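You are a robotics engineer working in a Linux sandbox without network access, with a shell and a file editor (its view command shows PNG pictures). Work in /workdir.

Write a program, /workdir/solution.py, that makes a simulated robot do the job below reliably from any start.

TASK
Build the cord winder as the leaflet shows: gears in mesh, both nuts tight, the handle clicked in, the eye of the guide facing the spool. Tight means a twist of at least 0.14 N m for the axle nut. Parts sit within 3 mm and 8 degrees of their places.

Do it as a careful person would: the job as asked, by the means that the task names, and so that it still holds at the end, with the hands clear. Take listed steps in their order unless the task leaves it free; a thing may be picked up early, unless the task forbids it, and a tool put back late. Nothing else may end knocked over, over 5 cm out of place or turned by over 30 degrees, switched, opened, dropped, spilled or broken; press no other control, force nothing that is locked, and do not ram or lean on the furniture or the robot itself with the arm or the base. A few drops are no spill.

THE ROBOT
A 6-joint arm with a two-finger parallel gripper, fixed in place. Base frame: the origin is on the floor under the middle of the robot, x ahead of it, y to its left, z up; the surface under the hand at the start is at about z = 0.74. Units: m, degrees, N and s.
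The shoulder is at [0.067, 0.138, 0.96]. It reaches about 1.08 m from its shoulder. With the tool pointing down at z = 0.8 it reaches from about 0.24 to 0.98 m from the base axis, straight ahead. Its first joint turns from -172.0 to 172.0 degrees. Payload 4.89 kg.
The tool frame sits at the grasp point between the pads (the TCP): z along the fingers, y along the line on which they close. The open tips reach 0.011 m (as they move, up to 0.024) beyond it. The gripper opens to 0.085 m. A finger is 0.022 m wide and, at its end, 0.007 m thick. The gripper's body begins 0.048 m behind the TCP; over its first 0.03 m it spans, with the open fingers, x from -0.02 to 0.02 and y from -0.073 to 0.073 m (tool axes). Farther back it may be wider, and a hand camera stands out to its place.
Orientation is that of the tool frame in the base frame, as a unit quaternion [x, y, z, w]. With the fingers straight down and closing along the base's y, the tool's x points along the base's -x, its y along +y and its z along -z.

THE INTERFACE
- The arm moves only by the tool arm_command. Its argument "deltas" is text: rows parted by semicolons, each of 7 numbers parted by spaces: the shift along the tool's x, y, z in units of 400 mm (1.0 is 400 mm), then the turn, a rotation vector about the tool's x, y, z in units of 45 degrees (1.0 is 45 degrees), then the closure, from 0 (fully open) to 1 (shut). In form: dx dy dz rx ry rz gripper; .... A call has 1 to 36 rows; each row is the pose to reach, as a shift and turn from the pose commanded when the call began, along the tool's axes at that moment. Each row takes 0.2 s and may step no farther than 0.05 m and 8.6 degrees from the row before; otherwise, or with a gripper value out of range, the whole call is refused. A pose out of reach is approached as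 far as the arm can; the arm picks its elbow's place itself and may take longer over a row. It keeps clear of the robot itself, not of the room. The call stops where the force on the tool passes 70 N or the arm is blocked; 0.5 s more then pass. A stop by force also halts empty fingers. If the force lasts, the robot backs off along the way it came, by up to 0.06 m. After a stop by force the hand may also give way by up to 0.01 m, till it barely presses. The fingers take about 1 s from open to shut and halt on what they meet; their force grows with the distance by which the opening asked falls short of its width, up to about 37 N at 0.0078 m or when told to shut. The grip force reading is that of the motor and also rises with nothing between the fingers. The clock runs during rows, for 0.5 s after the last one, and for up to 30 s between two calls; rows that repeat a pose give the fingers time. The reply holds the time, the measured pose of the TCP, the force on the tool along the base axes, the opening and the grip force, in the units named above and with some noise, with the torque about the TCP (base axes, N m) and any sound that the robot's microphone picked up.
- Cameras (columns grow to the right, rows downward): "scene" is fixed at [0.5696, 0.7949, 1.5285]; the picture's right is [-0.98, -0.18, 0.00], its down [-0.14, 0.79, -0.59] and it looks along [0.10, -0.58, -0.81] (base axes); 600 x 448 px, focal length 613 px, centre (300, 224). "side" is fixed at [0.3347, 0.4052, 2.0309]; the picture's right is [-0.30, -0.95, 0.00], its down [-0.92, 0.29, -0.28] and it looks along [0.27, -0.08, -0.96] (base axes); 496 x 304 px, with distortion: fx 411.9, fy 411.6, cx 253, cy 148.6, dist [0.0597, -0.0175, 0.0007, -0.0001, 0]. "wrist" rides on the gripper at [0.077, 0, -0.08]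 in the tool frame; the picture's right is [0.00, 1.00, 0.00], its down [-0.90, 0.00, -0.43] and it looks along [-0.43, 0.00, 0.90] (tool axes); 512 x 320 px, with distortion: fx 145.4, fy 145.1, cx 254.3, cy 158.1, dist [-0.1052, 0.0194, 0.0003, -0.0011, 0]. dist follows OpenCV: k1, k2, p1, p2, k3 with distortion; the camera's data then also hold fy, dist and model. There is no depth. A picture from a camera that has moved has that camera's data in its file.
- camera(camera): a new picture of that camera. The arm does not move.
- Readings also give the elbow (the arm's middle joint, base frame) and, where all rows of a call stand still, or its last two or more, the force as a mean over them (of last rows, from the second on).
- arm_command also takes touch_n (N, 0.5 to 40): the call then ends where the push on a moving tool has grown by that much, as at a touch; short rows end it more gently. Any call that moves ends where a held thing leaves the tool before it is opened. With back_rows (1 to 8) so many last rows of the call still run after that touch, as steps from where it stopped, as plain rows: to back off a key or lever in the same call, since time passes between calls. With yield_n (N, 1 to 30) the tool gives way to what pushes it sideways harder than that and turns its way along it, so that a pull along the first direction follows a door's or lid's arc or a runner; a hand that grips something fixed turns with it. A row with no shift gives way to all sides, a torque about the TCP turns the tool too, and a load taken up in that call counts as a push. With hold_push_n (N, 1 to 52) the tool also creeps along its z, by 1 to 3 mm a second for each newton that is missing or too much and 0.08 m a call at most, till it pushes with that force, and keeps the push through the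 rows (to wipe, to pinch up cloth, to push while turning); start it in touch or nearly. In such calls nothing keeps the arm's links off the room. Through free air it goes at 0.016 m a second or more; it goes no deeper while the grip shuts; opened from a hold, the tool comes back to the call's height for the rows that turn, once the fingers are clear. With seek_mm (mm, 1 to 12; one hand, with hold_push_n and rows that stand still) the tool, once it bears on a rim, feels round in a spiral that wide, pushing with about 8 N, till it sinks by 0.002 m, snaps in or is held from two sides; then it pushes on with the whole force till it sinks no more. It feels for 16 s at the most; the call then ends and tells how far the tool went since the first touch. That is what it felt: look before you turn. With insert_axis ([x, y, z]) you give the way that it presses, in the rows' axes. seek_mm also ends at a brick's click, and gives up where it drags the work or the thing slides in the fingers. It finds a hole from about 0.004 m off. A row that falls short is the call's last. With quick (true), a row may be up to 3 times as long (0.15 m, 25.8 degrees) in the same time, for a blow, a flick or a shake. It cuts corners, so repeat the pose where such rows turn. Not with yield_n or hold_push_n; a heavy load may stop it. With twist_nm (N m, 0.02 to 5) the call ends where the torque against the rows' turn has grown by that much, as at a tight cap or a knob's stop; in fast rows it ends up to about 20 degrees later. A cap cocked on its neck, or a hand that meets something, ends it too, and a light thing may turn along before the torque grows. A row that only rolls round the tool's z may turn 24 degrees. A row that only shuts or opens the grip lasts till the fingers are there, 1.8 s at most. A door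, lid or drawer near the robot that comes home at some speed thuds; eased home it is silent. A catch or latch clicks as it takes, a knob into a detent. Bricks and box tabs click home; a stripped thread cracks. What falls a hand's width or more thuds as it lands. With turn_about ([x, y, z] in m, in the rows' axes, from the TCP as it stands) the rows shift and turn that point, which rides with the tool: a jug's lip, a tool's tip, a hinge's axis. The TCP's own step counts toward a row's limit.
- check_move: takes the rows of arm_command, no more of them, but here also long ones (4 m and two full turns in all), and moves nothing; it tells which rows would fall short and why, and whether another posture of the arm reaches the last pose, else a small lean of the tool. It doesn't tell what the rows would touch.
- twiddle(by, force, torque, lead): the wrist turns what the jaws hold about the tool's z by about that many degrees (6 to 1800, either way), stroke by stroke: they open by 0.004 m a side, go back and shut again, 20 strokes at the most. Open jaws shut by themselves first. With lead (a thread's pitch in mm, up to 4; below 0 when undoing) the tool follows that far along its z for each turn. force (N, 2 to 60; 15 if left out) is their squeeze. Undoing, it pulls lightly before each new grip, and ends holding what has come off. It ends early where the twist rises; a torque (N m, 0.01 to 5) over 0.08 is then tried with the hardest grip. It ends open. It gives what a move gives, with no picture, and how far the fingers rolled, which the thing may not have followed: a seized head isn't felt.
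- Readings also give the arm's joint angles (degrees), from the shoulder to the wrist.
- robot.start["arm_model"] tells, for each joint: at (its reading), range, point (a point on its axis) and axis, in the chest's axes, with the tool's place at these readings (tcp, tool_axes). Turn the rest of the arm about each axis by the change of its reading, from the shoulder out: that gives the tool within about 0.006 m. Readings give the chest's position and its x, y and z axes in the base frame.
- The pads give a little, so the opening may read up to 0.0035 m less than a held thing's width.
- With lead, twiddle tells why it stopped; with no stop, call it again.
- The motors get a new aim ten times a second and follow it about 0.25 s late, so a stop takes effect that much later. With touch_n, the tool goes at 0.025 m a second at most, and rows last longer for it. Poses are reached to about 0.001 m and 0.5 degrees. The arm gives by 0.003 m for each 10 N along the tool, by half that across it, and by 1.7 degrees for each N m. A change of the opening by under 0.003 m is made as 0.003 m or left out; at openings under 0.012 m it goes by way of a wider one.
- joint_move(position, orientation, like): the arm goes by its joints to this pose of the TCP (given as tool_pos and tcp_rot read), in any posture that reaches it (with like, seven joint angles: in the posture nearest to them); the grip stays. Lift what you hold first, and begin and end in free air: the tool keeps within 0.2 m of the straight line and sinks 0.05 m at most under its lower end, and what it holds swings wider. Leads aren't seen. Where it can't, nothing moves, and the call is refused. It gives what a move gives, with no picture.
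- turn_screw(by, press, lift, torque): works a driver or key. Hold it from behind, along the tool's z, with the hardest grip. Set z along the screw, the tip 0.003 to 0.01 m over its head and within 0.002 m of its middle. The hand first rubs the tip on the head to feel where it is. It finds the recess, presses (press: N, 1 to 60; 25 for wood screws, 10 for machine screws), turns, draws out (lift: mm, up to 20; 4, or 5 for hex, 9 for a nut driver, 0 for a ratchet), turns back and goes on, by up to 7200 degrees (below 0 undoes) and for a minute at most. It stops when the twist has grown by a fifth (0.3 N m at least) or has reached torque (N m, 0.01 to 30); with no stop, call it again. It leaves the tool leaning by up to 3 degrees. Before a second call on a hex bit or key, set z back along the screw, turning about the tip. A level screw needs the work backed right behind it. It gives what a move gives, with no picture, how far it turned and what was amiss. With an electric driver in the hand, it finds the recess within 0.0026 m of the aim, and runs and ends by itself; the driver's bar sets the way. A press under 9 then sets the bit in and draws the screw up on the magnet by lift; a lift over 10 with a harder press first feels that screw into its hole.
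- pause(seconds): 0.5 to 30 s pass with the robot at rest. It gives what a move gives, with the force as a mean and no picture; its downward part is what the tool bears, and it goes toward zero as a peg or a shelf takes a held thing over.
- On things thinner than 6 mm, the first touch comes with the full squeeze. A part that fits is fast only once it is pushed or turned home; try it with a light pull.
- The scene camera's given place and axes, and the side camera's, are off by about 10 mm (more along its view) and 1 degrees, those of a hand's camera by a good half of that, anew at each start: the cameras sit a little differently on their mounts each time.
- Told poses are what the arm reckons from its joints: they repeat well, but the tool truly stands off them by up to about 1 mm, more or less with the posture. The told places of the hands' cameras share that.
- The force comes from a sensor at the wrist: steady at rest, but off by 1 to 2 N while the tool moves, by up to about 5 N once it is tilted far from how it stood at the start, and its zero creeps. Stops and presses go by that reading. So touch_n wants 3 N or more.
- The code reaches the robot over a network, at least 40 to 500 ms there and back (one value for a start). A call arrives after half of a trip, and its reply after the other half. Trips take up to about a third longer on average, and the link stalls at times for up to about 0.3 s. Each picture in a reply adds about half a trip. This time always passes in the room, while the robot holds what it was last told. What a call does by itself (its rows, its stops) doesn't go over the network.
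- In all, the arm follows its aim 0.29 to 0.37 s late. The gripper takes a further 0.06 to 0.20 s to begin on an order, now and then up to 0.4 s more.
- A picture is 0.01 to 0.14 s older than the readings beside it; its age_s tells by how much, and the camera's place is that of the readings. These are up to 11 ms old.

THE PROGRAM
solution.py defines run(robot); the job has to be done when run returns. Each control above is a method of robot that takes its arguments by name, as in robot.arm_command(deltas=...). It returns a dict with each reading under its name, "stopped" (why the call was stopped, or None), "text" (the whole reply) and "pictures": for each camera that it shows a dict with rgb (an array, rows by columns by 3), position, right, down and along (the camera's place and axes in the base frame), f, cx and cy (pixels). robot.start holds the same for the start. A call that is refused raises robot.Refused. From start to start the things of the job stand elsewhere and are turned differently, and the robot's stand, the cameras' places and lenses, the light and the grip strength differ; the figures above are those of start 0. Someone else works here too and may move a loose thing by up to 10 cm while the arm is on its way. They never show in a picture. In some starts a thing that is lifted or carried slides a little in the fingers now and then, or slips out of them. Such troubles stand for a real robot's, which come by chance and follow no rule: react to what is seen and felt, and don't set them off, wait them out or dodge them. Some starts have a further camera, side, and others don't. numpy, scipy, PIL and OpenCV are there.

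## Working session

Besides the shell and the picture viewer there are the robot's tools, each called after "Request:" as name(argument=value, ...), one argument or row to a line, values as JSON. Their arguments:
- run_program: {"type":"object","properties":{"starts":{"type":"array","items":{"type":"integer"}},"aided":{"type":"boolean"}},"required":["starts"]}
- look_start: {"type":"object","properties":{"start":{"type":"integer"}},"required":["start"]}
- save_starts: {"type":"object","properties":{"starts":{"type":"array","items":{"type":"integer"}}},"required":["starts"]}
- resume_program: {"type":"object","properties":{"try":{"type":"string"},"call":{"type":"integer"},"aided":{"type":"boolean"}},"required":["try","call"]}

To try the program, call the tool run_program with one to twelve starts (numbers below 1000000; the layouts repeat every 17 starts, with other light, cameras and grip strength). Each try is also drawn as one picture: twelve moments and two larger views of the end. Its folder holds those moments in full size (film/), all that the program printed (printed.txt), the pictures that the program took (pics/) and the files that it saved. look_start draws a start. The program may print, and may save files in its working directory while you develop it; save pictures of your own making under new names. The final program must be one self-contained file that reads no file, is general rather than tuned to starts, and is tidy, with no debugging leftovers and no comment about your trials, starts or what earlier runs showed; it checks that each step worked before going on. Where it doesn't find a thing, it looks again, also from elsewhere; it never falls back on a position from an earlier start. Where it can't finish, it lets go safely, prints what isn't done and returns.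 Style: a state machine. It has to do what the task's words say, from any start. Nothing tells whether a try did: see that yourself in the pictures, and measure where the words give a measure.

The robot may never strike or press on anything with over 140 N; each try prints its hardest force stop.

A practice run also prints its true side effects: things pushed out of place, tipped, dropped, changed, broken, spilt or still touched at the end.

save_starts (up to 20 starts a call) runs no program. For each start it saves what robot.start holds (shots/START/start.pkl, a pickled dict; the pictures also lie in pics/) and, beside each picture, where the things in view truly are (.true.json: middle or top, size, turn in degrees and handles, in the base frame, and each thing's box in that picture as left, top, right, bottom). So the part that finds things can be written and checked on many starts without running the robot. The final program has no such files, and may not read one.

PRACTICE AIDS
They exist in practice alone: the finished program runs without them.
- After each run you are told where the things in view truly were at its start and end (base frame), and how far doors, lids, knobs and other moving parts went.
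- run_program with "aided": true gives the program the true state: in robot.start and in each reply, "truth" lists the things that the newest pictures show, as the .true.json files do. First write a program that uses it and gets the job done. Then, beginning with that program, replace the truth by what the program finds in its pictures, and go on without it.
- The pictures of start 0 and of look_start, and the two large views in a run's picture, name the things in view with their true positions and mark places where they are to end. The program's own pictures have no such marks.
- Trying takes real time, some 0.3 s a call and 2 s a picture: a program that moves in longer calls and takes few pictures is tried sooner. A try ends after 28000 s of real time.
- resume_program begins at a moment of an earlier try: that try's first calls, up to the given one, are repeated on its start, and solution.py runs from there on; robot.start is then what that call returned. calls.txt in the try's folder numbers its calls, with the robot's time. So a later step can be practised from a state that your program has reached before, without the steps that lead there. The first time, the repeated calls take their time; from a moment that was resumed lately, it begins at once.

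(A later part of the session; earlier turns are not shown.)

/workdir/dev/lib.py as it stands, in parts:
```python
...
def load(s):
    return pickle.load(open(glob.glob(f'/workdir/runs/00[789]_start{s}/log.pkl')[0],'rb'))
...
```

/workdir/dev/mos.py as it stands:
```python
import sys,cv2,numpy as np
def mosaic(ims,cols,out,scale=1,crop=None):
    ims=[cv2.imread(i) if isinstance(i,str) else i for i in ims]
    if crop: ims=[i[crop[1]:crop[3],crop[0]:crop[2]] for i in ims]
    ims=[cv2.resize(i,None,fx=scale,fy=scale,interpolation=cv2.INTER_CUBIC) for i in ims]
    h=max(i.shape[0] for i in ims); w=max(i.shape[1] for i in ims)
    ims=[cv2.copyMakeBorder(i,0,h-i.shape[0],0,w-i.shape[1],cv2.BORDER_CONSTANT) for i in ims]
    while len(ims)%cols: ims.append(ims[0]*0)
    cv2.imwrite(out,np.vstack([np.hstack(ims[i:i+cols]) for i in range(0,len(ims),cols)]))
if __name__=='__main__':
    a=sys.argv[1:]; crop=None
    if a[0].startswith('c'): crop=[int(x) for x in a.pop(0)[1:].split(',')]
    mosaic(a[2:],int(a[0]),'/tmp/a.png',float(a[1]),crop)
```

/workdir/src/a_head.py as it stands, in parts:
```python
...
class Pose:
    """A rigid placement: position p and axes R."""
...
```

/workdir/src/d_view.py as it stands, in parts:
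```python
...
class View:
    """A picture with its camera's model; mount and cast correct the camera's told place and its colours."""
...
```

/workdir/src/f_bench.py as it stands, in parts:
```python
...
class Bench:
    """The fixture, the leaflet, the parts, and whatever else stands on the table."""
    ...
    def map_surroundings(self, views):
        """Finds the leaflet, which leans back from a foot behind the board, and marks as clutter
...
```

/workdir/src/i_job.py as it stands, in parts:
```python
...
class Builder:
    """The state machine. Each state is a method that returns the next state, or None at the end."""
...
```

Request:
run_program(
  starts=[0,2,3,5],
  aided=true,
)

```text
start 0: the program ran to its end; ended at 499 s after 284 calls; force stops 0; side effects: none; picture: runs/010_start0/film.png
truly, at the start (base frame, m): large gear middle [0.738, 0.507, 0.763], turned 1.0 degrees; small gear middle [0.756, 0.281, 0.78], turned 14.0 degrees; cord spool middle [0.756, 0.205, 0.773], turned 84.0 degrees; cord guide middle [0.727, -0.02, 0.781], turned 0.0 degrees; axle nut middle [0.735, 0.355, 0.755], turned 134.0 degrees; axle nut middle [0.701, 0.087, 0.755], turned 119.0 degrees; crank handle middle [0.71, 0.398, 0.757], turned -142.0 degrees; winder base middle [0.647, 0.25, 0.794], turned -90.0 degrees; winder board middle [0.687, 0.25, 0.751], turned -90.0 degrees
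truly, at the end (base frame, m): large gear middle [0.647, 0.298, 0.779], turned -90.0 degrees; small gear middle [0.647, 0.221, 0.796], turned 0.0 degrees; cord spool middle [0.756, 0.205, 0.773], turned 84.0 degrees; cord guide middle [0.727, -0.02, 0.781], turned 0.0 degrees; axle nut middle [0.735, 0.355, 0.755], turned 134.0 degrees; axle nut middle [0.701, 0.087, 0.755], turned 119.0 degrees; crank handle middle [0.708, 0.398, 0.758], turned 179.0 degrees; winder base middle [0.647, 0.25, 0.794], turned -90.0 degrees; winder board middle [0.687, 0.25, 0.751], turned -90.0 degrees; winder leaflet middle [0.956, 0.307, 0.873], turned -103.0 degrees; folded yellow t-shirt middle [0.743, -0.217, 0.771], turned -89.0 degrees; folded yellow t-shirt middle [0.754, -0.224, 0.75], turned -91.0 degrees
The large gear is in place.
Stopped: too many attempts at the small gear.
Not done: small gear, spool, nut on the short axle, nut on the long axle, handle, guide.

start 2: the program ran to its end; ended at 720 s after 271 calls; force stops 0; side effects: none; picture: runs/010_start2/film.png
truly, at the start (base frame, m): large gear middle [0.782, 0.466, 0.763], turned 84.0 degrees; small gear middle [0.647, 0.043, 0.78], turned -4.0 degrees; cord spool middle [0.811, 0.094, 0.773], turned 101.0 degrees; cord guide middle [0.777, -0.07, 0.781], turned 0.0 degrees; axle nut middle [0.667, 0.375, 0.755], turned -90.0 degrees; axle nut middle [0.829, -0.063, 0.755], turned 149.0 degrees; crank handle middle [0.65, 0.427, 0.757], turned 171.0 degrees; winder base middle [0.697, 0.2, 0.794], turned -90.0 degrees
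truly, at the end (base frame, m): large gear middle [0.697, 0.249, 0.779], turned -91.0 degrees; small gear middle [0.697, 0.172, 0.796], turned 4.0 degrees; cord spool middle [0.697, 0.172, 0.799], turned 102.0 degrees; cord guide middle [0.697, 0.108, 0.797], turned 91.0 degrees; axle nut middle [0.697, 0.248, 0.8], turned -116.0 degrees; axle nut middle [0.697, 0.171, 0.834], turned 165.0 degrees; crank handle middle [0.697, 0.282, 0.791], turned 116.0 degrees; winder base middle [0.697, 0.2, 0.794], turned -90.0 degrees; winder board middle [0.737, 0.2, 0.751], turned -90.0 degrees; winder leaflet middle [0.999, 0.184, 0.873], turned -86.0 degrees; folded yellow t-shirt middle [0.793, -0.267, 0.771], turned -89.0 degrees; folded yellow t-shirt middle [0.804, -0.274, 0.75], turned -91.0 degrees
truly, parts that move: brown carton right top flap turns from 90 (shut) to 0 (open) degrees: -0 at the start, -0 to -0 on the way, -0 at the end
The large gear is in place.
The small gear is in place.
The spool is in place.
The nut on the short axle is in place.
The nut on the long axle is in place.
The handle is in place.
The guide is in place.
The cord winder is built.

start 3: the program ran to its end; ended at 417 s after 257 calls; force stops 0; side effects: none; picture: runs/010_start3/film.png
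truly, at the start (base frame, m): large gear middle [0.778, 0.555, 0.763], turned 10.0 degrees; small gear middle [0.654, 0.13, 0.78], turned -153.0 degrees; cord spool middle [0.794, 0.257, 0.773], turned -164.0 degrees; cord guide middle [0.777, 0.03, 0.781], turned 0.0 degrees; axle nut middle [0.82, 0.366, 0.755], turned 59.0 degrees; axle nut middle [0.704, 0.013, 0.755], turned -56.0 degrees; crank handle middle [0.611, 0.583, 0.749], turned 165.0 degrees; folded yellow t-shirt middle [0.793, -0.167, 0.771], turned -89.0 degrees; folded yellow t-shirt middle [0.804, -0.174, 0.75], turned -91.0 degrees
truly, at the end (base frame, m): large gear middle [0.697, 0.348, 0.779], turned -90.0 degrees; small gear middle [0.654, 0.13, 0.78], turned -153.0 degrees; cord spool middle [0.794, 0.257, 0.773], turned -164.0 degrees; cord guide middle [0.777, 0.03, 0.781], turned 0.0 degrees; axle nut middle [0.82, 0.366, 0.755], turned 59.0 degrees; axle nut middle [0.704, 0.013, 0.755], turned -56.0 degrees; crank handle middle [0.611, 0.583, 0.749], turned 165.0 degrees; folded yellow t-shirt middle [0.793, -0.167, 0.771], turned -89.0 degrees; folded yellow t-shirt middle [0.804, -0.174, 0.75], turned -91.0 degrees; winder base middle [0.697, 0.3, 0.794], turned -90.0 degrees; winder board middle [0.737, 0.3, 0.751], turned -90.0 degrees
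Stopped: too many attempts at the large gear.
Not done: large gear, small gear, spool, nut on the short axle, nut on the long axle, handle, guide.

start 5: the program ran to its end; ended at 847 s after 355 calls; force stops 0; side effects: none; picture: runs/010_start5/film.png
truly, at the start (base frame, m): large gear middle [0.817, 0.355, 0.763], turned -60.0 degrees; small gear middle [0.844, 0.003, 0.78], turned -90.0 degrees; cord spool middle [0.852, 0.096, 0.773], turned -53.0 degrees; cord guide middle [0.827, -0.12, 0.781], turned 0.0 degrees; axle nut middle [0.867, 0.181, 0.755], turned -79.0 degrees; axle nut middle [0.725, -0.149, 0.755], turned 46.0 degrees; crank handle middle [0.685, 0.526, 0.749], turned 98.0 degrees; winder base middle [0.747, 0.15, 0.794], turned -90.0 degrees; winder board middle [0.787, 0.15, 0.751], turned -90.0 degrees
truly, at the end (base frame, m): large gear middle [0.747, 0.198, 0.779], turned -90.0 degrees; small gear middle [0.747, 0.122, 0.796], turned -89.0 degrees; cord spool middle [0.746, 0.121, 0.799], turned -53.0 degrees; cord guide middle [0.827, -0.12, 0.781], turned 0.0 degrees; axle nut middle [0.747, 0.121, 0.834], turned -73.0 degrees; axle nut middle [0.747, 0.198, 0.8], turned 65.0 degrees; crank handle middle [0.685, 0.526, 0.749], turned 98.0 degrees; blue tape gun middle [0.714, 0.654, 0.769], turned 10.0 degrees; brown carton right top flap middle [0.71, 0.85, 0.744], turned to -0.0 degrees (shut 90.0, open 0.0); brown carton right wall middle [0.63, 0.85, 0.744], turned to 2.0 degrees (shut 90.0, open 0.0); brown carton back top flap middle [0.714, 0.885, 0.751], turned to 0.0 degrees (shut 90.0, open 0.0); brown carton right bottom flap middle [0.55, 0.85, 0.744], turned to -0.0 degrees (shut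 90.0, open 0.0); brown carton back wall middle [0.63, 0.885, 0.751], turned to 178.0 degrees (shut 90.0, open 0.0); winder base middle [0.747, 0.15, 0.794], turned -90.0 degrees; brown carton back bottom flap middle [0.546, 0.885, 0.751], turned to 0.0 degrees (shut 90.0, open 0.0); winder board middle [0.787, 0.15, 0.751], turned -90.0 degrees
truly, parts that move: brown carton right top flap turns from 90 (shut) to 0 (open) degrees: -0 at the start, -0 to -0 on the way, -0 at the end; brown carton right wall turns from 90 (shut) to 0 (open) degrees: 2 at the start, 2 to 2 on the way, 2 at the end; brown carton right bottom flap turns from 90 (shut) to 0 (open) degrees: -0 at the start, -0 to -0 on the way, -0 at the end; brown carton back top flap turns from 90 (shut) to 0 (open) degrees: 0 at the start, 0 to 0 on the way, 0 at the end; brown carton back wall turns from 90 (shut) to 0 (open) degrees: 178 at the start, 178 to 178 on the way, 178 at the end; brown carton back bottom flap turns from 90 (shut) to 0 (open) degrees: 0 at the start, 0 to 0 on the way, 0 at the end
The large gear is in place.
The small gear is in place.
The spool is in place.
The nut on the short axle is in place.
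The nut on the long axle is in place.
Stopped: too many attempts at the handle.
Not done: handle, guide.
```

```bash
cd /workdir; sed -n 1,75p runs/010_start2/out.txt | cut -c1-260
```

```text
   #1 t1 paus second=0.5 p[ 363.8  263.2 1018.8] tilt0 roll25 F[-0.3 -0.2 -0.1] w85.3 
STATE calibrate [large gear] call 1 t1 pic 0
   #2 t3 arm_ deltas=7 p[ 599.8  140.2 1060.4] tilt25 roll4 F[-0.1 -0.3  0. ] w85.3 
   #4 t6 arm_ deltas=10 p[767.6 450.8 946.8] tilt0 roll20 F[0.  0.2 0.1] w85.3 
   #6 t9 arm_ deltas=7 p[787.9 198.  935.8] tilt0 roll3 F[ 0.5 -0.1 -0.1] w85.3 
   #8 t11 arm_ deltas=7 p[765.9 -50.3 944.8] tilt0 roll-14 F[ 0.2  0.1 -0.2] w85.3 
   #10 t13 arm_ deltas=5 p[756.5 130.7 889.9] tilt35 roll-14 F[ 1.4 -2.5  0.7] w85.3 
   #12 t16 arm_ deltas=13 p[696.4 140.4 880.1] tilt0 roll91 F[ 0.   0.1 -0.4] w85.3 
   #14 t19 arm_ deltas=12 p[756.4 200.7 880.5] tilt0 roll4 F[ 0.  -0.3 -0.2] w85.3 
   #16 t22 arm_ deltas=12 p[696.5 260.7 880.9] tilt0 roll-80 F[ 0.2 -0.1  0. ] w85.3 
   #18 t26 arm_ deltas=13 p[757.5 269.3 891.1] tilt35 roll21 F[-1.5  1.6 -0.5] w85.3 
  END calibrate cpu19.9 at[-266.    84.8  -15.8] tilt0 err[-0.2 -0.4  1. ] ttilt0
       large gear at[-266.    84.8  -15.8] tilt0 err[-0.2 -0.4  1. ] ttilt0
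       small gear at[157.1 -49.9 -15.6] tilt0 err[-0.1  0.1  1.2] ttilt0
       spool at[106.3 113.9 -16.3] tilt0 err[ 0.  -0.2  0.5] ttilt0
       nut on the short axle at[-175.6  -30.1  -16.4] tilt0 err[-0.8 -0.3  0.4] ttilt0
       nut on the long axle at[263.  131.9 -15.4] tilt0 err[-0.2 -0.1  1.4] ttilt0
       handle at[-236.6  -69.3   -7.6] tilt90 err[-0.7  0.3  1.2] ttilt90
       guide at[269.   79.4 -15.1] tilt0 err[-1.2 -0.6  1.8] ttilt0
STATE locate [large gear] call 19 t26 pic 9
   #20 t47 arm_ deltas=5 p[-262.6   98.6  125.8] tilt0 roll34 F[ 0.1  0.1 -0.2] w85.3 
   #21 t49 arm_ deltas=4 p[-262.7   98.8   47.4] tilt0 roll34 F[ 0.   0.  -0.3] w85.3 
   #23 t51 arm_ deltas=9 p[-278.6   93.    47.1] tilt0 roll-35 F[ 0.2  0.2 -0.2] w85.3 
   #24 t52 arm_ deltas=1 p[-278.4   92.7   47.3] tilt0 roll-35 F[0.2 0.  0. ] w85.3 
  END locate cpu1.6 at[-266.1   84.9  -16. ] tilt0 err[-0.4 -0.2  0.8] ttilt0
STATE pick [large gear] call 25 t52 pic 11
   #26 t55 arm_ deltas=1 p[-278.    92.4   65.5] tilt0 roll-35 F[-0.2 -0.1  0. ] w85.3 
   #27 t56 arm_ deltas=2 p[-266.7   84.9   66. ] tilt0 roll-19 F[ 0.4  0.1 -0.4] w85.3 
   #29 t58 arm_ deltas=1 p[-266.8   85.    65.9] tilt0 roll-19 F[ 0.4  0.4 -0.1] w36.8 
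   #30 t61 arm_ deltas=12 touch_=5 p[-266.5   84.9   20.1] tilt0 roll-19 F[ 0.1 -0.2  0.4] w36.8 
   #31 t62 arm_ deltas=1 p[-266.6   84.7   20.2] tilt0 roll-19 F[-1.  -0.1  0.7] w23.2 
   #32 t64 arm_ deltas=3 p[-266.6   84.9   40.3] tilt0 roll-19 F[-0.2 -0.1 -1.9] w23.2 
  END pick cpu0.6 at[-266.1   84.9  -16. ] tilt0 err[ -0.4  -0.2 -19.2] ttilt0
STATE insert [large gear] call 32 t64 pic 12
   #33 t65 arm_ deltas=3 p[-266.    84.5   93.5] tilt0 roll-19 F[ 0.1  0.4 -1.7] w23.2 
   #34 t70 arm_ deltas=23 p[-47.4  -0.1  93.4] tilt0 roll144 F[ 0.   0.  -1.5] w23.2 
   #35 t71 arm_ deltas=1 p[-47.6   0.2  88.1] tilt0 roll144 F[-0.2 -0.2 -1.2] w23.2 
  INHAND True change[ 0.   0.3 -0.2] 0.1deg before: at[-47.7   0.3  51.9] tilt0 err[ 0.1 -0.9  0.7] ttilt0 after: at[-47.7   0.6  51.7] tilt0 err[ 0.1 -0.6  0.5] ttilt0
   #37 t72 arm_ deltas=1 p[-48.   -0.6  84.4] tilt0 roll144 F[ 0.3  0.1 -1. ] w23.2 
   #38 t76 arm_ deltas=14 touch_=5 p[-47.5  -0.7  36.2] tilt0 roll144 F[ 0.5 -0.5  0.3] w23.2 stopped in row 14: the force on the tool changed by as much as was asked; the commanded pose now lies on the row's line, as far along as the tool got
   #39 t77 arm_ deltas=1 p[-47.5  -0.7  36.2] tilt0 roll144 F[ 0.4 -0.2  0.4] w35.6 
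   #40 t78 arm_ deltas=3 p[-47.7  -0.7  76.2] tilt0 roll144 F[ 0.  -0.1 -0.6] w35.6 
  END insert cpu0.2 at[-47.6  -0.2  -0.2] tilt0 err[ 0.2 -0.4  0.6] ttilt0
STATE verify [large gear] call 40 t78 pic 13
   #41 t81 arm_ deltas=10 p[-34.7   6.7  76.1] tilt0 roll69 F[-0.4 -0.2 -0.3] w85.3 
   #42 t82 arm_ deltas=1 p[-34.7   6.9  75.3] tilt0 roll69 F[-0.3 -0.1  0.3] w85.3 
   #44 t84 arm_ deltas=9 p[-50.8  14.4  75.2] tilt0 roll-1 F[ 0.1 -0.2 -0.2] w85.3 
   #45 t85 arm_ deltas=1 p[-50.8  14.4  75.4] tilt0 roll-0 F[-0.1 -0.7 -0.1] w85.3 
  END verify cpu0.4 at[-48.4   0.2   0.3] tilt0 err[-0.6 -0.   1.1] ttilt0
STATE advance [small gear] call 46 t85 pic 15
  END advance cpu0.0 at[157.1 -49.9 -15.6] tilt0 err[-0.1  0.1  1.2] ttilt0
STATE locate [small gear] call 46 t85 pic 15
   #47 t87 arm_ deltas=1 p[-50.4  15.2  93.1] tilt0 roll-1 F[0.1 0.  0.1] w85.3 
   #48 t88 arm_ deltas=6 p[150.5 -37.1  93.4] tilt0 roll-34 F[0.3 0.1 0.1] w85.3 
   #49 t89 arm_ deltas=1 p[150.1 -36.8  82.1] tilt0 roll-34 F[-0.3  0.   0. ] w85.3 
   #51 t92 arm_ deltas=9 p[167. -39.  82.] tilt0 roll34 F[0.  0.  0.1] w85.3 
   #52 t93 arm_ deltas=1 p[167.1 -39.   82. ] tilt0 roll34 F[0.1 0.2 0.1] w85.3 
  END locate cpu1.8 at[156.7 -50.4 -14.9] tilt0 err[-0.5 -0.4  1.9] ttilt0
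STATE pick [small gear] call 53 t93 pic 17
   #54 t96 arm_ deltas=1 p[167.  -39.2  91. ] tilt0 roll34 F[ 0.1  0.4 -0.3] w85.3 
   #55 t98 arm_ deltas=5 p[156.  -50.5  90.9] tilt0 roll-4 F[-0.1 -0.4  0. ] w85.3 
   #57 t100 arm_ deltas=1 p[156.  -50.2  91.2] tilt0 roll-4 F[ 0.2 -0.3 -0.2] w30.4 
   #58 t103 arm_ deltas=12 touch_=5 p[156.6 -50.4  45.8] tilt0 roll-4 F[ 0.1 -0.4  0.5] w30.4 
   #59 t104 arm_ deltas=1 p[156.6 -50.4  45.9] tilt0 roll-4 F[ 0.2 -0.3  1.1] w18.1 
   #60 t105 arm_ deltas=3 p[156.5 -50.5  66.1] tilt0 roll-4 F[ 0.5  0.1 -0.6] w18.1 
  END pick cpu0.9 at[156.7 -50.4 -14.9] tilt0 err[  0.5  -0.4 -18.1] ttilt0
STATE insert [small gear] call 60 t105 pic 18
   #61 t107 arm_ deltas=4 p[156.5 -50.5 147.7] tilt0 roll-4 F[ 0.  -0.1 -0.7] w18.1 
   #62 t108 arm_ deltas=4 p[ 28.5  -0.2 147.2] tilt0 roll3 F[-0.2 -0.1 -0.6] w18.1 
  INHAND True change[-0.2 -0.  -0.1] 0.6deg before: at[28.6 -0.6 86.4] tilt0 err[ 0.4 -0.5  1.2] ttilt0 after: at[28.5 -0.6 86.2] tilt0 err[ 0.2 -0.8  1. ] ttilt0
   #64 t109 arm_ deltas=1 p[ 29.3   0.9 143.3] tilt0 roll2 F[0. 0. 0.] w18.1 
   #65 t114 arm_ deltas=22 touch_=5 p[29.   0.4 62. ] tilt0 roll2 F[-0.5  0.2  0.7] w18.1 stopped in row 22: the force on the tool changed by as much as was asked; the commanded pose now lies on the row's line, as far along as the tool got
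   #66 t116 arm_ deltas=1 p[29.   0.4 61.9] tilt0 roll2 F[ 0.2 -0.1  0.5] w29.5 
   #67 t117 arm_ deltas=3 p[ 29.1   1.  102. ] tilt0 roll2 F[-0.1  0.1 -0.5] w30.0 
  END insert cpu0.2 at[28.8  0.1  1. ] tilt0 err[-0.4 -0.1  1.8] ttilt0
```

View /workdir/runs/010_start2/film.png

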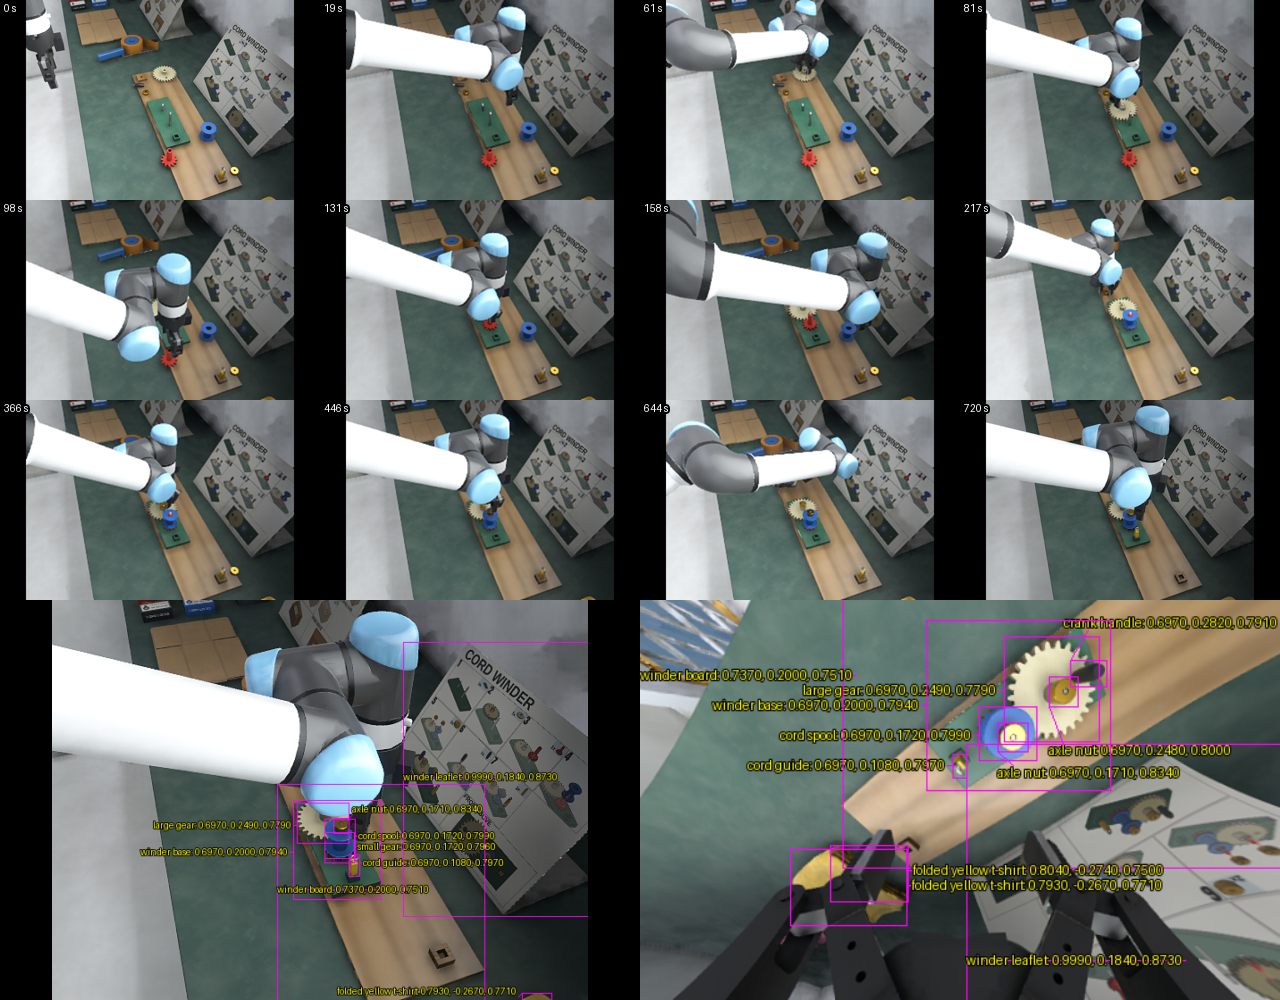

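```bash
cd /workdir; cat > dev/show.sh <<'EOF'
#!/bin/bash
# show.sh dir [from-line] [to-line]: states and contact calls
sed -n "${2:-1},${3:-\$}p" /workdir/runs/$1/out.txt | grep -E "STATE|END|INHAND|touch_|hold_p|twid|stopped|Trace|Error|FINISHED|^       |sound|NOTE" | sed -e 's/the force on the tool changed by as much as was asked; the commanded pose now lies on the row.s line, as far along as the tool got/TOUCH/' -e 's/  */ /g' | awk '/^STATE/{s=$0; printf "\n%s", s; next} /^ END/{sub(/END [a-z_]*/,"=>"); printf "%s", $0; next} {printf "\n  %s", $0}' | cut -c1-${W:-330}; echo
EOF
chmod +x dev/show.sh; dev/show.sh 010_start2 76
```

```text
STATE verify [small gear] call 67 t117 pic 19 => cpu0.3 at[28.8 0.5 2.9] tilt0 err[-0.4 0.4 3.7] ttilt0
STATE pick [small gear] call 72 t122 pic 21
   #77 t131 arm_ deltas=12 touch_=5 p[28.8 1.1 63. ] tilt0 roll3 F[0.3 0.1 0. ] w29.5  => cpu0.7 at[28.8 0.5 2.9] tilt0 err[ -0.4 0.4 -16.3] ttilt0
STATE insert [small gear] call 79 t134 pic 22
   INHAND True change[-0.2 -0.1 -2.1] 0.6deg before: at[28.6 -0.4 86. ] tilt0 err[-0.6 -0.4 3.8] ttilt0 after: at[28.4 -0.4 83.9] tilt0 err[-0.7 -0.7 1.7] ttilt0
   #84 t142 arm_ deltas=22 touch_=5 p[28.7 0.9 63.2] tilt0 roll3 F[0.2 0. 0.6] w18.1 stopped in row 22: TOUCH => cpu0.2 at[28.4 0.2 1. ] tilt0 err[-0.7 -0.1 1.8] ttilt0
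STATE verify [small gear] call 86 t144 pic 23 => cpu0.3 at[28.9 0.4 2.5] tilt0 err[-0.3 0.3 3.3] ttilt0
STATE advance [spool] call 91 t150 pic 25 => cpu0.0 at[106.3 113.9 -16.3] tilt0 err[ 0. -0.2 0.5] ttilt0
STATE locate [spool] call 91 t150 pic 25 => cpu1.2 at[106.3 114.1 -16.3] tilt0 err[0.1 0. 0.5] ttilt0
STATE pick [spool] call 96 t155 pic 27
   #101 t163 arm_ deltas=12 touch_=5 p[106.2 114.1 37.7] tilt0 roll-4 F[ 0.5 -0.3 -0.3] w65.9  => cpu0.8 at[106.3 114.1 -16.3] tilt0 err[ 0.1 0. -19.5] ttilt0
STATE insert [spool] call 103 t166 pic 28
   INHAND True change[-0.1 0.3 -0.6] 0.7deg before: at[28.7 0.2 86.4] tilt0 err[0.5 0.1 0.2] ttilt0 after: at[28.6 0.6 85.8] tilt1 err[ 0.4 0.7 -0.4] ttilt0
   #108 t173 arm_ deltas=20 touch_=5 p[ 29.1 -0.8 111.5] tilt1 roll3 F[ 0.1 0.4 -0.2] w52.8 stopped in row 9: TOUCH
   #109 t193 arm_ deltas=3 hold_p=10 insert=[0.01, 0.0, 1.0] seek_m=4 p[27.9 1.4 63.3] tilt1 roll6 F[ -3. -14.3 7.1] w51.9 the tool went since the first touch: [0.0015, 0.0012, -0.0006]
   #111 t195 arm_ deltas=1 touch_=5 p[27.7 1.1 63.3] tilt1 roll6 F[ 0.4 -0.6 0.1] w51.9 stopped in row 1: TOUCH => cpu0.2 at[28.3 2.1 8.5] tilt1 err[-0.2 2. -0.7] ttilt0
STATE verify [spool] call 113 t198 pic 29 => cpu0.2 at[27.3 0.4 7.9] tilt1 err[-1.1 0.4 -1.3] ttilt0
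STATE advance [nut on the short axle] call 119 t203 pic 31 => cpu0.0 at[-175.6 -30.1 -16.4] tilt0 err[-0.8 -0.3 0.4] ttilt0
STATE locate [nut on the short axle] call 119 t203 pic 31 => cpu0.5 at[-175.4 -30.1 -16.4] tilt0 err[-0.6 -0.2 0.4] ttilt0
STATE pick [nut on the short axle] call 124 t209 pic 33
   #129 t217 arm_ deltas=12 touch_=5 p[-175.7 -29.9 9.3] tilt0 roll-26 F[ 0.5 0. -0.1] w38.4  => cpu0.5 at[-175.4 -30.1 -16.4] tilt0 err[ -0.6 0.8 -19.6] ttilt0
STATE insert [nut on the short axle] call 131 t219 pic 34
   INHAND True change[-0.1 -0.1 0.2] 3.3deg before: at[-47.7 0.6 52.8] tilt0 err[ 0.1 -0.5 0.6] ttilt0 after: at[-47.8 0.5 53. ] tilt4 err[-0.1 -0.2 0.8] ttilt0
   #137 t226 arm_ deltas=5 touch_=5 p[-48.1 -0.9 60.6] tilt3 roll-6 F[0.2 0.2 0.8] w25.2 stopped in row 5: TOUCH => cpu0.1 at[-48.4 0.3 34.9] tilt0 err[-0.6 0.1 0.7] ttilt0
STATE verify [nut on the short axle] call 139 t228 pic 35 => cpu0.3 at[-48.9 0.5 33.6] tilt0 err[-1.1 0.4 -0.6] ttilt0
STATE tighten [nut on the short axle] call 144 t233 pic 37
   #148 t240 arm_ deltas=7 touch_=5 p[-47.9 -0.2 58.3] tilt0 roll-0 F[ 0.4 0.2 -0.2] w36.4 
   #149 t304 twid by=1000 lead=1.0 torque=0.25 p[-47.8 -0.2 55.4] tilt1 roll100 F[0.2 0.2 0.2] w38.4 fingers rolled: 1000.0 / strokes: 7
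   #150 t366 twid by=1000 lead=1.0 torque=0.25 p[-47.8 -0.3 52.6] tilt1 roll150 F[0.4 0. 0.3] w38.4 fingers rolled: 950.0 / strokes: 6
   #151 t402 twid by=1000 lead=1.0 torque=0.25 p[-47.8 0. 52.3] tilt1 roll19 F[ 0.2 0.2 -0.5] w38.4 fingers rolled: 220.0 / strokes: 4 / stopped: the twist at the wrist rose to the torque asked for => cpu0.4 at[-48.9 0.5 33.6] tilt0 err[-1.1 0.4 5.4] ttilt0
STATE verify [nut on the short axle] call 153 t404 pic 37 => cpu0.2 at[-48.9 0.9 27.4] tilt0 err[-1.1 0.8 -0.8] ttilt0
STATE advance [nut on the long axle] call 158 t409 pic 39 => cpu0.0 at[263. 131.9 -15.4] tilt0 err[-0.2 -0.1 1.4] ttilt0
STATE locate [nut on the long axle] call 158 t409 pic 39 => cpu0.5 at[262.9 132.2 -16.4] tilt0 err[-0.4 0.3 0.4] ttilt0
STATE pick [nut on the long axle] call 163 t416 pic 41
   #168 t424 arm_ deltas=12 touch_=5 p[262.8 132.8 8.9] tilt0 roll0 F[0.4 0.1 0.1] w37.9  => cpu0.3 at[262.9 132.2 -16.4] tilt0 err[ -0.4 0.3 -19.6] ttilt0
STATE insert [nut on the long axle] call 170 t427 pic 42
   INHAND True change[-0.1 0.1 0.1] 0.9deg before: at[29.1 -0.9 86.8] tilt0 err[-0.1 -0. 0.6] ttilt0 after: at[29. -0.8 86.9] tilt1 err[-0.2 0.2 0.7] ttilt0
   #175 t433 arm_ deltas=5 touch_=5 p[28.7 0.1 94. ] tilt1 roll3 F[0.1 0. 0.1] w25.2 stopped in row 5: TOUCH => cpu0.1 at[28.7 0.1 68.8] tilt0 err[-0.6 0. 0.6] ttilt0
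STATE verify [nut on the long axle] call 177 t436 pic 43 => cpu0.2 at[28.1 -0.4 68.3] tilt0 err[-1.1 -0.5 0.1] ttilt0
STATE tighten [nut on the long axle] call 183 t442 pic 45
   #187 t448 arm_ deltas=7 touch_=5 p[28.8 -0.1 92.8] tilt0 roll-0 F[ 0.3 0.2 -0.2] w36.0 
   #188 t512 twid by=1000 lead=1.0 torque=0.25 p[28.6 -0.5 91.1] tilt1 roll100 F[0. 0.1 0. ] w38.4 fingers rolled: 1000.0 / strokes: 7
   #189 t575 twid by=1000 lead=1.0 torque=0.25 p[28.9 -0.6 89.4] tilt0 roll150 F[ 0.3 0.1 -0.2] w38.4 fingers rolled: 950.0 / strokes: 6
   #190 t610 twid by=1000 lead=1.0 torque=0.25 p[28.7 -0.8 89. ] tilt1 roll9 F[ 0.5 0.3 -0.3] w38.8 fingers rolled: 203.0 / strokes: 4 / stopped: the twist at the wrist rose to the torque asked for => cpu0.4 at[28.1 -0.4 68.3] tilt0 err[-1.1 -0.5 6.1] ttilt0
STATE verify [nut on the long axle] call 192 t613 pic 45 => cpu0.2 at[28. 0.3 62.2] tilt0 err[-1.2 0.2 -0. ] ttilt0
STATE advance [handle] call 197 t618 pic 47 => cpu0.7 at[-236.6 -69.3 -7.6] tilt90 err[-1.7 0.3 0.2] ttilt90
STATE locate [handle] call 202 t623 pic 49 => cpu0.9 at[-235. -70.2 -7.5] tilt90 err[-0.2 -0.6 0.3] ttilt90
STATE pick [handle] call 209 t632 pic 51
   #214 t642 arm_ deltas=12 touch_=5 p[-219.6 -30.3 10. ] tilt50 roll23 F[ 1.7 -2.6 1. ] w28.8  => cpu0.9 at[-235. -70.2 -7.5] tilt90 err[ -0.2 -0.6 -18.7] ttilt90
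STATE insert [handle] call 216 t645 pic 52
   INHAND True change[0.7 0.1 0.9] 0.3deg before: at[-81.5 -0.3 22.4] tilt0 err[-0.6 -0.5 -0.3] ttilt0 after: at[-80.7 -0.1 23.3] tilt0 err[-0. -0.3 0.6] ttilt0
   #222 t654 arm_ deltas=6 touch_=5 p[-99.1 -5.1 43.9] tilt40 roll101 F[-1.3 1.7 0.8] w16.8 stopped in row 6: TOUCH
   #223 t656 arm_ deltas=6 hold_p=22 insert=[0.64, -0.0, 0.77] p[-99.7 -4.2 43.3] tilt41 roll102 F[-5. -1.2 21.5] w16.8  => cpu0.2 at[-81.7 0.3 1.9] tilt1 err[-0. 0. 0.2] ttilt0
STATE verify [handle] call 226 t660 pic 53 => cpu0.3 at[-82. -0. 3.4] tilt0 err[-0.2 -0.2 1.7] ttilt0
STATE press [handle] call 232 t666 pic 55
   #236 t672 arm_ deltas=6 touch_=5 p[-82.1 0.3 74.4] tilt0 roll-0 F[ 0.7 -0.1 1.1] w0.0 stopped in row 6: TOUCH
   #237 t675 arm_ deltas=10 hold_p=50 insert=[0.0, 0.0, 1.0] p[-81.8 0.5 73.1] tilt0 roll-0 F[-8.7 -3.9 50. ] w0.0 heard: snap => cpu0.1 at[-82. -0. 3.4] tilt0 err[-0.2 -0.2 2.7] ttilt0
STATE verify [handle] call 239 t677 pic 55 => cpu0.3 at[-81.8 0. 2.7] tilt0 err[-0. -0.1 2. ] ttilt0
STATE advance [guide] call 244 t682 pic 57 => cpu0.0 at[269. 79.4 -15.1] tilt0 err[-1.2 -0.6 1.8] ttilt0
STATE locate [guide] call 244 t682 pic 57 => cpu0.3 at[270.3 80.5 -16.1] tilt0 err[0. 0.5 0.7] ttilt0
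STATE pick [guide] call 250 t690 pic 59
   #255 t700 arm_ deltas=12 touch_=5 p[269.9 81. 29.9] tilt0 roll69 F[ 0.4 -0.3 0.1] w23.9  => cpu0.7 at[270.3 80.5 -16.1] tilt0 err[ 0. -0.5 -19.3] ttilt1
STATE insert [guide] call 257 t702 pic 60
   INHAND True change[-0.1 -0.3 0.5] 0.9deg before: at[91.6 0.5 27.4] tilt0 err[0.4 0.3 0.2] ttilt0 after: at[91.5 0.2 27.9] tilt0 err[0.3 0.2 0.7] ttilt0
   #263 t711 arm_ deltas=7 touch_=5 p[92.3 -0.2 45.6] tilt1 roll-3 F[0.5 0.2 0.2] w12.0 stopped in row 7: TOUCH => cpu0.2 at[92.3 0.2 0.4] tilt0 err[0. 0. 1.2] ttilt0
STATE verify [guide] call 265 t713 pic 61 => cpu0.3 at[91.9 -0.3 0.2] tilt0 err[-0.3 -0.4 1.1] ttilt0
STATE advance [None] call 270 t718 pic 63
  FINISHED [] t 719.8 cpu 38.393300758
```

```bash
cd /workdir; dev/show.sh 010_start0 60 130; echo ------; dev/show.sh 010_start3 20 90; echo -----; dev/show.sh 010_start5 | grep -A14 "advance \[handle" | head -30
```

```text
   #56 t108 arm_ deltas=12 touch_=5 p[-56.8 92.2 44.9] tilt0 roll3 F[-0.1 0.3 -0.1] w29.9  => cpu0.9 at[-57.2 92.1 -15.4] tilt0 err[ -0.8 0.3 -18.9] ttilt0
STATE insert [small gear] call 58 t111 pic 18
   INHAND True change[-0.1 0.2 -0. ] 0.5deg before: at[28.4 0.2 86.4] tilt0 err[-0.1 0.2 0.9] ttilt1 after: at[28.3 0.4 86.4] tilt0 err[-0.2 0.6 0.8] ttilt1
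   #63 t121 arm_ deltas=22 touch_=5 p[28.6 -0.2 61.1] tilt0 roll8 F[0.5 0.4 0.1] w18.0 stopped in row 22: TOUCH => cpu0.2 at[28.3 0.4 0.8] tilt0 err[-0.3 0.6 1.2] ttilt0
STATE verify [small gear] call 65 t125 pic 19 => cpu0.3 at[28.5 -0.2 3.1] tilt0 err[-0.1 0. 3.6] ttilt0
STATE pick [small gear] call 71 t132 pic 21
   #76 t143 arm_ deltas=12 touch_=5 p[28.9 -0.4 63.5] tilt0 roll-7 F[ 0. 0.2 -0.2] w31.0  => cpu0.7 at[28.5 -0.2 3.1] tilt0 err[ -0.1 0. -16.4] ttilt0
STATE insert [small gear] call 78 t146 pic 22
   INHAND True change[ 0.1 -0.2 -1.8] 0.5deg before: at[28.4 0.2 86.5] tilt0 err[-0.1 0.3 4. ] ttilt0 after: at[28.5 -0. 84.8] tilt0 err[-0. 0. 2.2] ttilt0
   #83 t156 arm_ deltas=22 touch_=5 p[29. 0.2 63.6] tilt1 roll-7 F[0.4 0.2 0.6] w17.3 stopped in row 22: TOUCH => cpu0.2 at[28.8 -0.2 1.5] tilt0 err[0.2 0.1 1.9] ttilt0
STATE verify [small gear] call 85 t159 pic 23 => cpu0.3 at[28.7 0.1 3.4] tilt0 err[0. 0.3 3.8] ttilt0
STATE pick [small gear] call 91 t166 pic 25
   #96 t177 arm_ deltas=12 touch_=5 p[28.4 0.1 64. ] tilt0 roll-7 F[ 0. 0. -0.3] w30.2  => cpu0.7 at[28.7 0.1 3.4] tilt0 err[ 0. 0.3 -16.2] ttilt0
STATE insert [small gear] call 98 t181 pic 26
   INHAND True change[ 0. -0.1 -2. ] 0.4deg before: at[28.4 -0.4 86.5] tilt0 err[-0.2 -0.1 3.9] ttilt0 after: at[28.4 -0.5 84.5] tilt0 err[-0.3 -0.2 1.9] ttilt0
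   #103 t190 arm_ deltas=22 touch_=5 p[28.6 0.2 63.9] tilt0 roll-7 F[0.1 0.6 0.6] w17.3 stopped in row 22: TOUCH => cpu0.2 at[28.6 0.1 1.3] tilt0 err[-0.1 0.4 1.7] ttilt0
STATE verify [small gear] call 105 t193 pic 27 => cpu0.3 at[28.4 0.4 3.1] tilt0 err[-0.2 0.6 3.6] ttilt0
STATE pick [small gear] call 110 t199 pic 29
   #115 t210 arm_ deltas=12 touch_=5 p[28.9 -0.1 63.5] tilt0 roll-7 F[0.1 0.1 0.1] w29.5 

------

STATE locate [large gear] call 19 t27 pic 9 => cpu0.7 None
STATE survey [large gear] call 25 t52 pic 11 => cpu4.3 at[-213. 62. -16.] tilt0 err[ 0.3 -0.4 1.1] ttilt0
   large gear at[-213. 62. -16.] tilt0 err[ 0.3 -0.4 1.1] ttilt0
   small gear at[169.9 -43.3 -15.4] tilt0 err[ 0.2 -0.5 1.7] ttilt0
   spool at[ 42.8 97.1 -16. ] tilt0 err[ 0. -0.2 1.1] ttilt0
   nut on the short axle at[286.8 6.6 -15. ] tilt0 err[ 0.1 -0.6 2.1] ttilt0
   nut on the long axle at[-66.2 123.3 -15.8] tilt0 err[-0. -0.1 1.3] ttilt0
   handle at[-306.2 -80.2 -16.2] tilt90 err[ 0.8 -0.9 0.9] ttilt90
   guide at[270.2 80.1 -16. ] tilt0 err[ 0.4 -0.1 1.1] ttilt0
STATE locate [large gear] call 40 t67 pic 16 => cpu1.0 at[-213.1 62. -16. ] tilt0 err[ 0.2 -0.5 1.1] ttilt0
STATE pick [large gear] call 45 t79 pic 18
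   #50 t90 arm_ deltas=12 touch_=5 p[-213.2 62.1 20.7] tilt0 roll-75 F[-0.2 0.5 -0.5] w36.0  => cpu0.7 at[-213.1 62. -16. ] tilt0 err[ 0.2 0.5 -17.9] ttilt0
STATE insert [large gear] call 52 t93 pic 19
   INHAND True change[ 0.2 -0.3 1. ] 0.1deg before: at[-48. 0.3 51.9] tilt0 err[ 0.2 -0.1 1. ] ttilt0 after: at[-47.9 -0. 53. ] tilt0 err[ 0.4 -0.4 2. ] ttilt0
   #58 t103 arm_ deltas=14 touch_=5 p[-48.6 0.7 36.5] tilt0 roll15 F[-0.9 -0.5 0.7] w23.9 stopped in row 14: TOUCH => cpu0.2 at[-48.4 0.5 0.8] tilt0 err[-0.2 0.1 1.8] ttilt0
STATE verify [large gear] call 60 t106 pic 20 => cpu0.4 None
STATE survey [large gear] call 66 t112 pic 22 => cpu3.5 None
   large gear None
   small gear at[169.9 -43.3 -15.5] tilt0 err[ 0.2 -0.5 1.6] ttilt0
   spool at[ 42.9 97.1 -16.4] tilt0 err[ 0.1 -0.1 0.6] ttilt0
   nut on the short axle at[287.1 6.5 -15.9] tilt0 err[ 0.4 -0.7 1.1] ttilt0

-----
STATE advance [handle] call 174 t601 pic 43 => cpu0.8 at[-374.2 -86.8 -16.6] tilt90 err[-1.5 -0.9 -0.4] ttilt90
STATE locate [handle] call 180 t608 pic 45 => cpu0.7 at[-373.8 -86.9 -16.6] tilt90 err[-1. -1. -0.4] ttilt90
STATE pick [handle] call 187 t618 pic 47
   #193 t627 arm_ deltas=21 touch_=5 p[-380.9 -37. 77.6] tilt20 roll4 F[ 1.8 -0.2 0. ] w29.5 out of reach, approached as far as the arm can: row 2 (row 2: joint 3 at its end (1 is at the shoulder); short by 0.004 m and 2.0 degrees) => cpu0.8 at[-373.8 -86.9 -16.6] tilt90 err[-1. -1. -0.4] ttilt90
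STATE locate [handle] call 196 t631 pic 48 => cpu0.6 at[-372.9 -86.6 -16.6] tilt90 err[-0.6 -0.8 -0.4] ttilt90
STATE pick [handle] call 201 t638 pic 50
   #207 t647 arm_ deltas=21 touch_=5 p[-383. -41.3 78.4] tilt20 roll-14 F[ 1.7 -0.1 0.5] w28.8 out of reach, approached as far as the arm can: row 2 (row 2: joint 3 at its end (1 is at the shoulder); short by 0.004 m and 2.0 degrees) => cpu0.5 at[-372.9 -86.6 -16.6] tilt90 err[-0.6 -0.8 -0.4] ttilt90
STATE locate [handle] call 210 t651 pic 51 => cpu0.7 at[-373.2 -86.9 -16.5] tilt90 err[-0.7 -1.1 -0.3] ttilt90
STATE pick [handle] call 215 t657 pic 53
   #221 t666 arm_ deltas=21 touch_=5 p[-375.7 -36.1 79. ] tilt20 roll23 F[1.5 0. 0.8] w28.8 out of reach, approached as far as the arm can: row 2 (row 2: joint 3 at its end (1 is at the shoulder); short by 0.004 m and 2.0 degrees) => cpu0.5 at[-373.2 -86.9 -16.5] tilt90 err[-0.7 -1.1 -0.3] ttilt90
STATE locate [handle] call 224 t670 pic 54 => cpu0.6 at[-373. -86.8 -16.6] tilt90 err[-0.7 -0.9 -0.4] ttilt90
STATE pick [handle] call 230 t677 pic 56
   #236 t686 arm_ deltas=21 touch_=5 p[-383.9 -40.3 78.7] tilt20 roll-14 F[ 1.8 -0.4 0.4] w29.2 out of reach, approached as far as the arm can: row 2 (row 2: joint 3 at its end (1 is at the shoulder); short by 0.004 m and 2.0 degrees) => cpu0.5 at[-373. -86.8 -16.6] tilt90 err[-0.7 -0.9 -0.4] ttilt90
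STATE locate [handle] call 239 t690 pic 57 => cpu0.6 at[-373.3 -86.8 -16.6] tilt90 err[-0.8 -1. -0.4] ttilt90
STATE pick [handle] call 244 t696 pic 59
```

```bash
cd /workdir; grep -n -A14 "STATE pick \[handle\] call 187" runs/010_start5/out.txt | cut -c1-330; python - <<'EOF'
import pickle,glob,numpy as np
f=sorted(glob.glob('/workdir/shots/*/start.pkl'))[0]; s=pickle.load(open(f,'rb')); print(f, s.keys()); print(s['arm_model'])
EOF
```

```text
215:STATE pick [handle] call 187 t618 pic 47
216-   #188 t621 arm_ deltas=3 p[-384.   -48.4   83. ] tilt0 roll-0 F[0.  0.2 0.7] w84.8 
217-   #189 t623 arm_ deltas=7 p[-382.6  -34.3   82.7] tilt19 roll4 F[ 1.5 -0.3  0.9] w84.8 out of reach, approached as far as the arm can: row 4 (row 4: joint 3 at its end (1 is at the shoulder); short by 0.006 m and 8.0 degrees)
218-   #190 t624 arm_ deltas=4 p[-381.6  -34.6   81.9] tilt19 roll4 F[ 1.8 -0.1  0.1] w84.8 out of reach, approached as far as the arm can: row 1 (row 1: joint 3 at its end (1 is at the shoulder); short by 0.013 m and 7.0 degrees)
219-   #192 t626 arm_ deltas=1 p[-381.8  -34.6   81.5] tilt19 roll4 F[ 1.3 -0.2  0.3] w29.5 
220-   #193 t627 arm_ deltas=21 touch_=5 p[-380.9  -37.    77.6] tilt20 roll4 F[ 1.8 -0.2  0. ] w29.5 out of reach, approached as far as the arm can: row 2 (row 2: joint 3 at its end (1 is at the shoulder); short by 0.004 m and 2.0 degrees)
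221-   #194 t629 arm_ deltas=1 p[-380.9  -37.1   77.6] tilt20 roll4 F[ 1.9 -0.2  0.4] w0.0 
222-   #195 t630 arm_ deltas=1 p[-380.9  -37.1   77.6] tilt20 roll4 F[ 2.  -0.1  0.3] w28.8 
223-   #196 t631 arm_ deltas=4 p[-379.9  -37.3   77. ] tilt20 roll5 F[1.7 0.  0.5] w28.8 out of reach, approached as far as the arm can: row 1 (row 1: joint 3 at its end (1 is at the shoulder); short by 0.012 m and 6.0 degrees)
224-  END pick cpu0.8 at[-373.8  -86.9  -16.6] tilt90 err[-1.  -1.  -0.4] ttilt90
225-STATE locate [handle] call 196 t631 pic 48
226-   #197 t633 arm_ deltas=5 p[-373.8  -46.5   76.8] tilt0 roll34 F[-0.2  0.   0.7] w85.1 
227-   #198 t635 arm_ deltas=3 p[-375.   -47.4   26.4] tilt0 roll34 F[-0.1 -0.6  1.8] w85.1 
228-   #200 t638 arm_ deltas=9 p[-389.9  -54.7   26.5] tilt0 roll-35 F[-0.3 -0.1  0.7] w85.1 
229-  END locate cpu0.6 at[-372.9  -86.6  -16.6] tilt90 err[-0.6 -0.8 -0.4] ttilt90
/workdir/shots/0/start.pkl dict_keys(['stopped', 'text', 'time', 'tool_pos', 'tcp_rot', 'force', 'torque', 'gripper_width', 'finger_force', 'joint angles', 'elbow', 'chest position', 'chest axes', 'pictures', 'arm_model'])
{'at': [-2.96, 0.31, 0.0, 103.11, 103.46, 90.02, -2.91], 'range': [[-170.0, 170.0], [-95.0, 112.0], [0.0, 0.0], [2.0, 164.0], [-66.0, 273.0], [-170.0, 170.0], [-175.0, 175.0]], 'point': [[0.06, 0.0, 0.0], [0.0671, 0.1378, 0.0], [0.0671, 0.1378, 0.0], [0.0626, 0.0069, 0.425], [0.4434, -0.0128, 0.3341], [0.45, 0.114, 0.3341], [0.5499, 0.1088, 0.2341]], 'axis': [[0.0, 0.0, 1.0], [0.0517, 0.9987, 0.0], [0.0, 0.0, 0.0], [0.0517, 0.9987, 0.0], [-0.0517, -0.9987, 0.0], [-0.9987, 0.0517, -0.0008], [0.0008, -0.0003, -1.0]], 'slides': [False, False, False, False, False, False, False], 'tcp': [0.5501, 0.1088, 0.0921], 'tool_axes': [[-1.0, 0.0009, -0.0008], [0.0009, 1.0, -0.0003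], [0.0008, -0.0003, -1.0]]}
```

```bash
cd /workdir; cat >> dev/lib.py <<'EOF'
def pics(run,sel=None):
    out=[]; f=open(f'/workdir/runs/{run}/pics.pkl','rb'); D=[]
    while True:
        try: D.append(pickle.load(f))
        except EOFError: break
    last=D[-1]
    for i,d in enumerate(D):
        if sel is not None and i not in sel: out.append(None); continue
        v=View(d['picture'],Pose(*d['tool']),d['opening'],Pose(*last['mount']),last['cast']); v.d=d; v.truth=d['truth']; v.rgb=np.asarray(d['picture']['rgb'],np.uint8); v.base=Pose(*last['base']) if last['base'] else None
        out.append(v)
    return out
def builder_at(run,i):
    class Fake:
        def pause(s,seconds): return dict(tool_pos=[.6,.1,1.],tcp_rot=[0,1,0,0],gripper_width=.085)
    V=pics(run,list(range(9))+[i]); J=Builder(Fake()); J.bench=Bench(V[i].base,J.parts); J.bench.map_surroundings(V[1:9]+V[:1])
    for p,(pose,done,seat) in zip(J.parts,V[i].d['parts']): p.pose=pose and Pose(*pose); p.done=done; p.seat=seat
    return J
EOF
cd dev; export OMP_NUM_THREADS=1 OPENBLAS_NUM_THREADS=1; python - <<'EOF'
from lib import *
V=pics('010_start3',[2,9,10,16,17,20,21])
im=np.vstack([np.hstack([V[i].rgb for i in r]) for r in ((2,9),(10,16),(20,21))])
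cv2.imwrite('/tmp/a.png',im[:,:,::-1]); print(V[2].cast)
EOF
```

```text
[ 0.01 -0.09  5.21]
```

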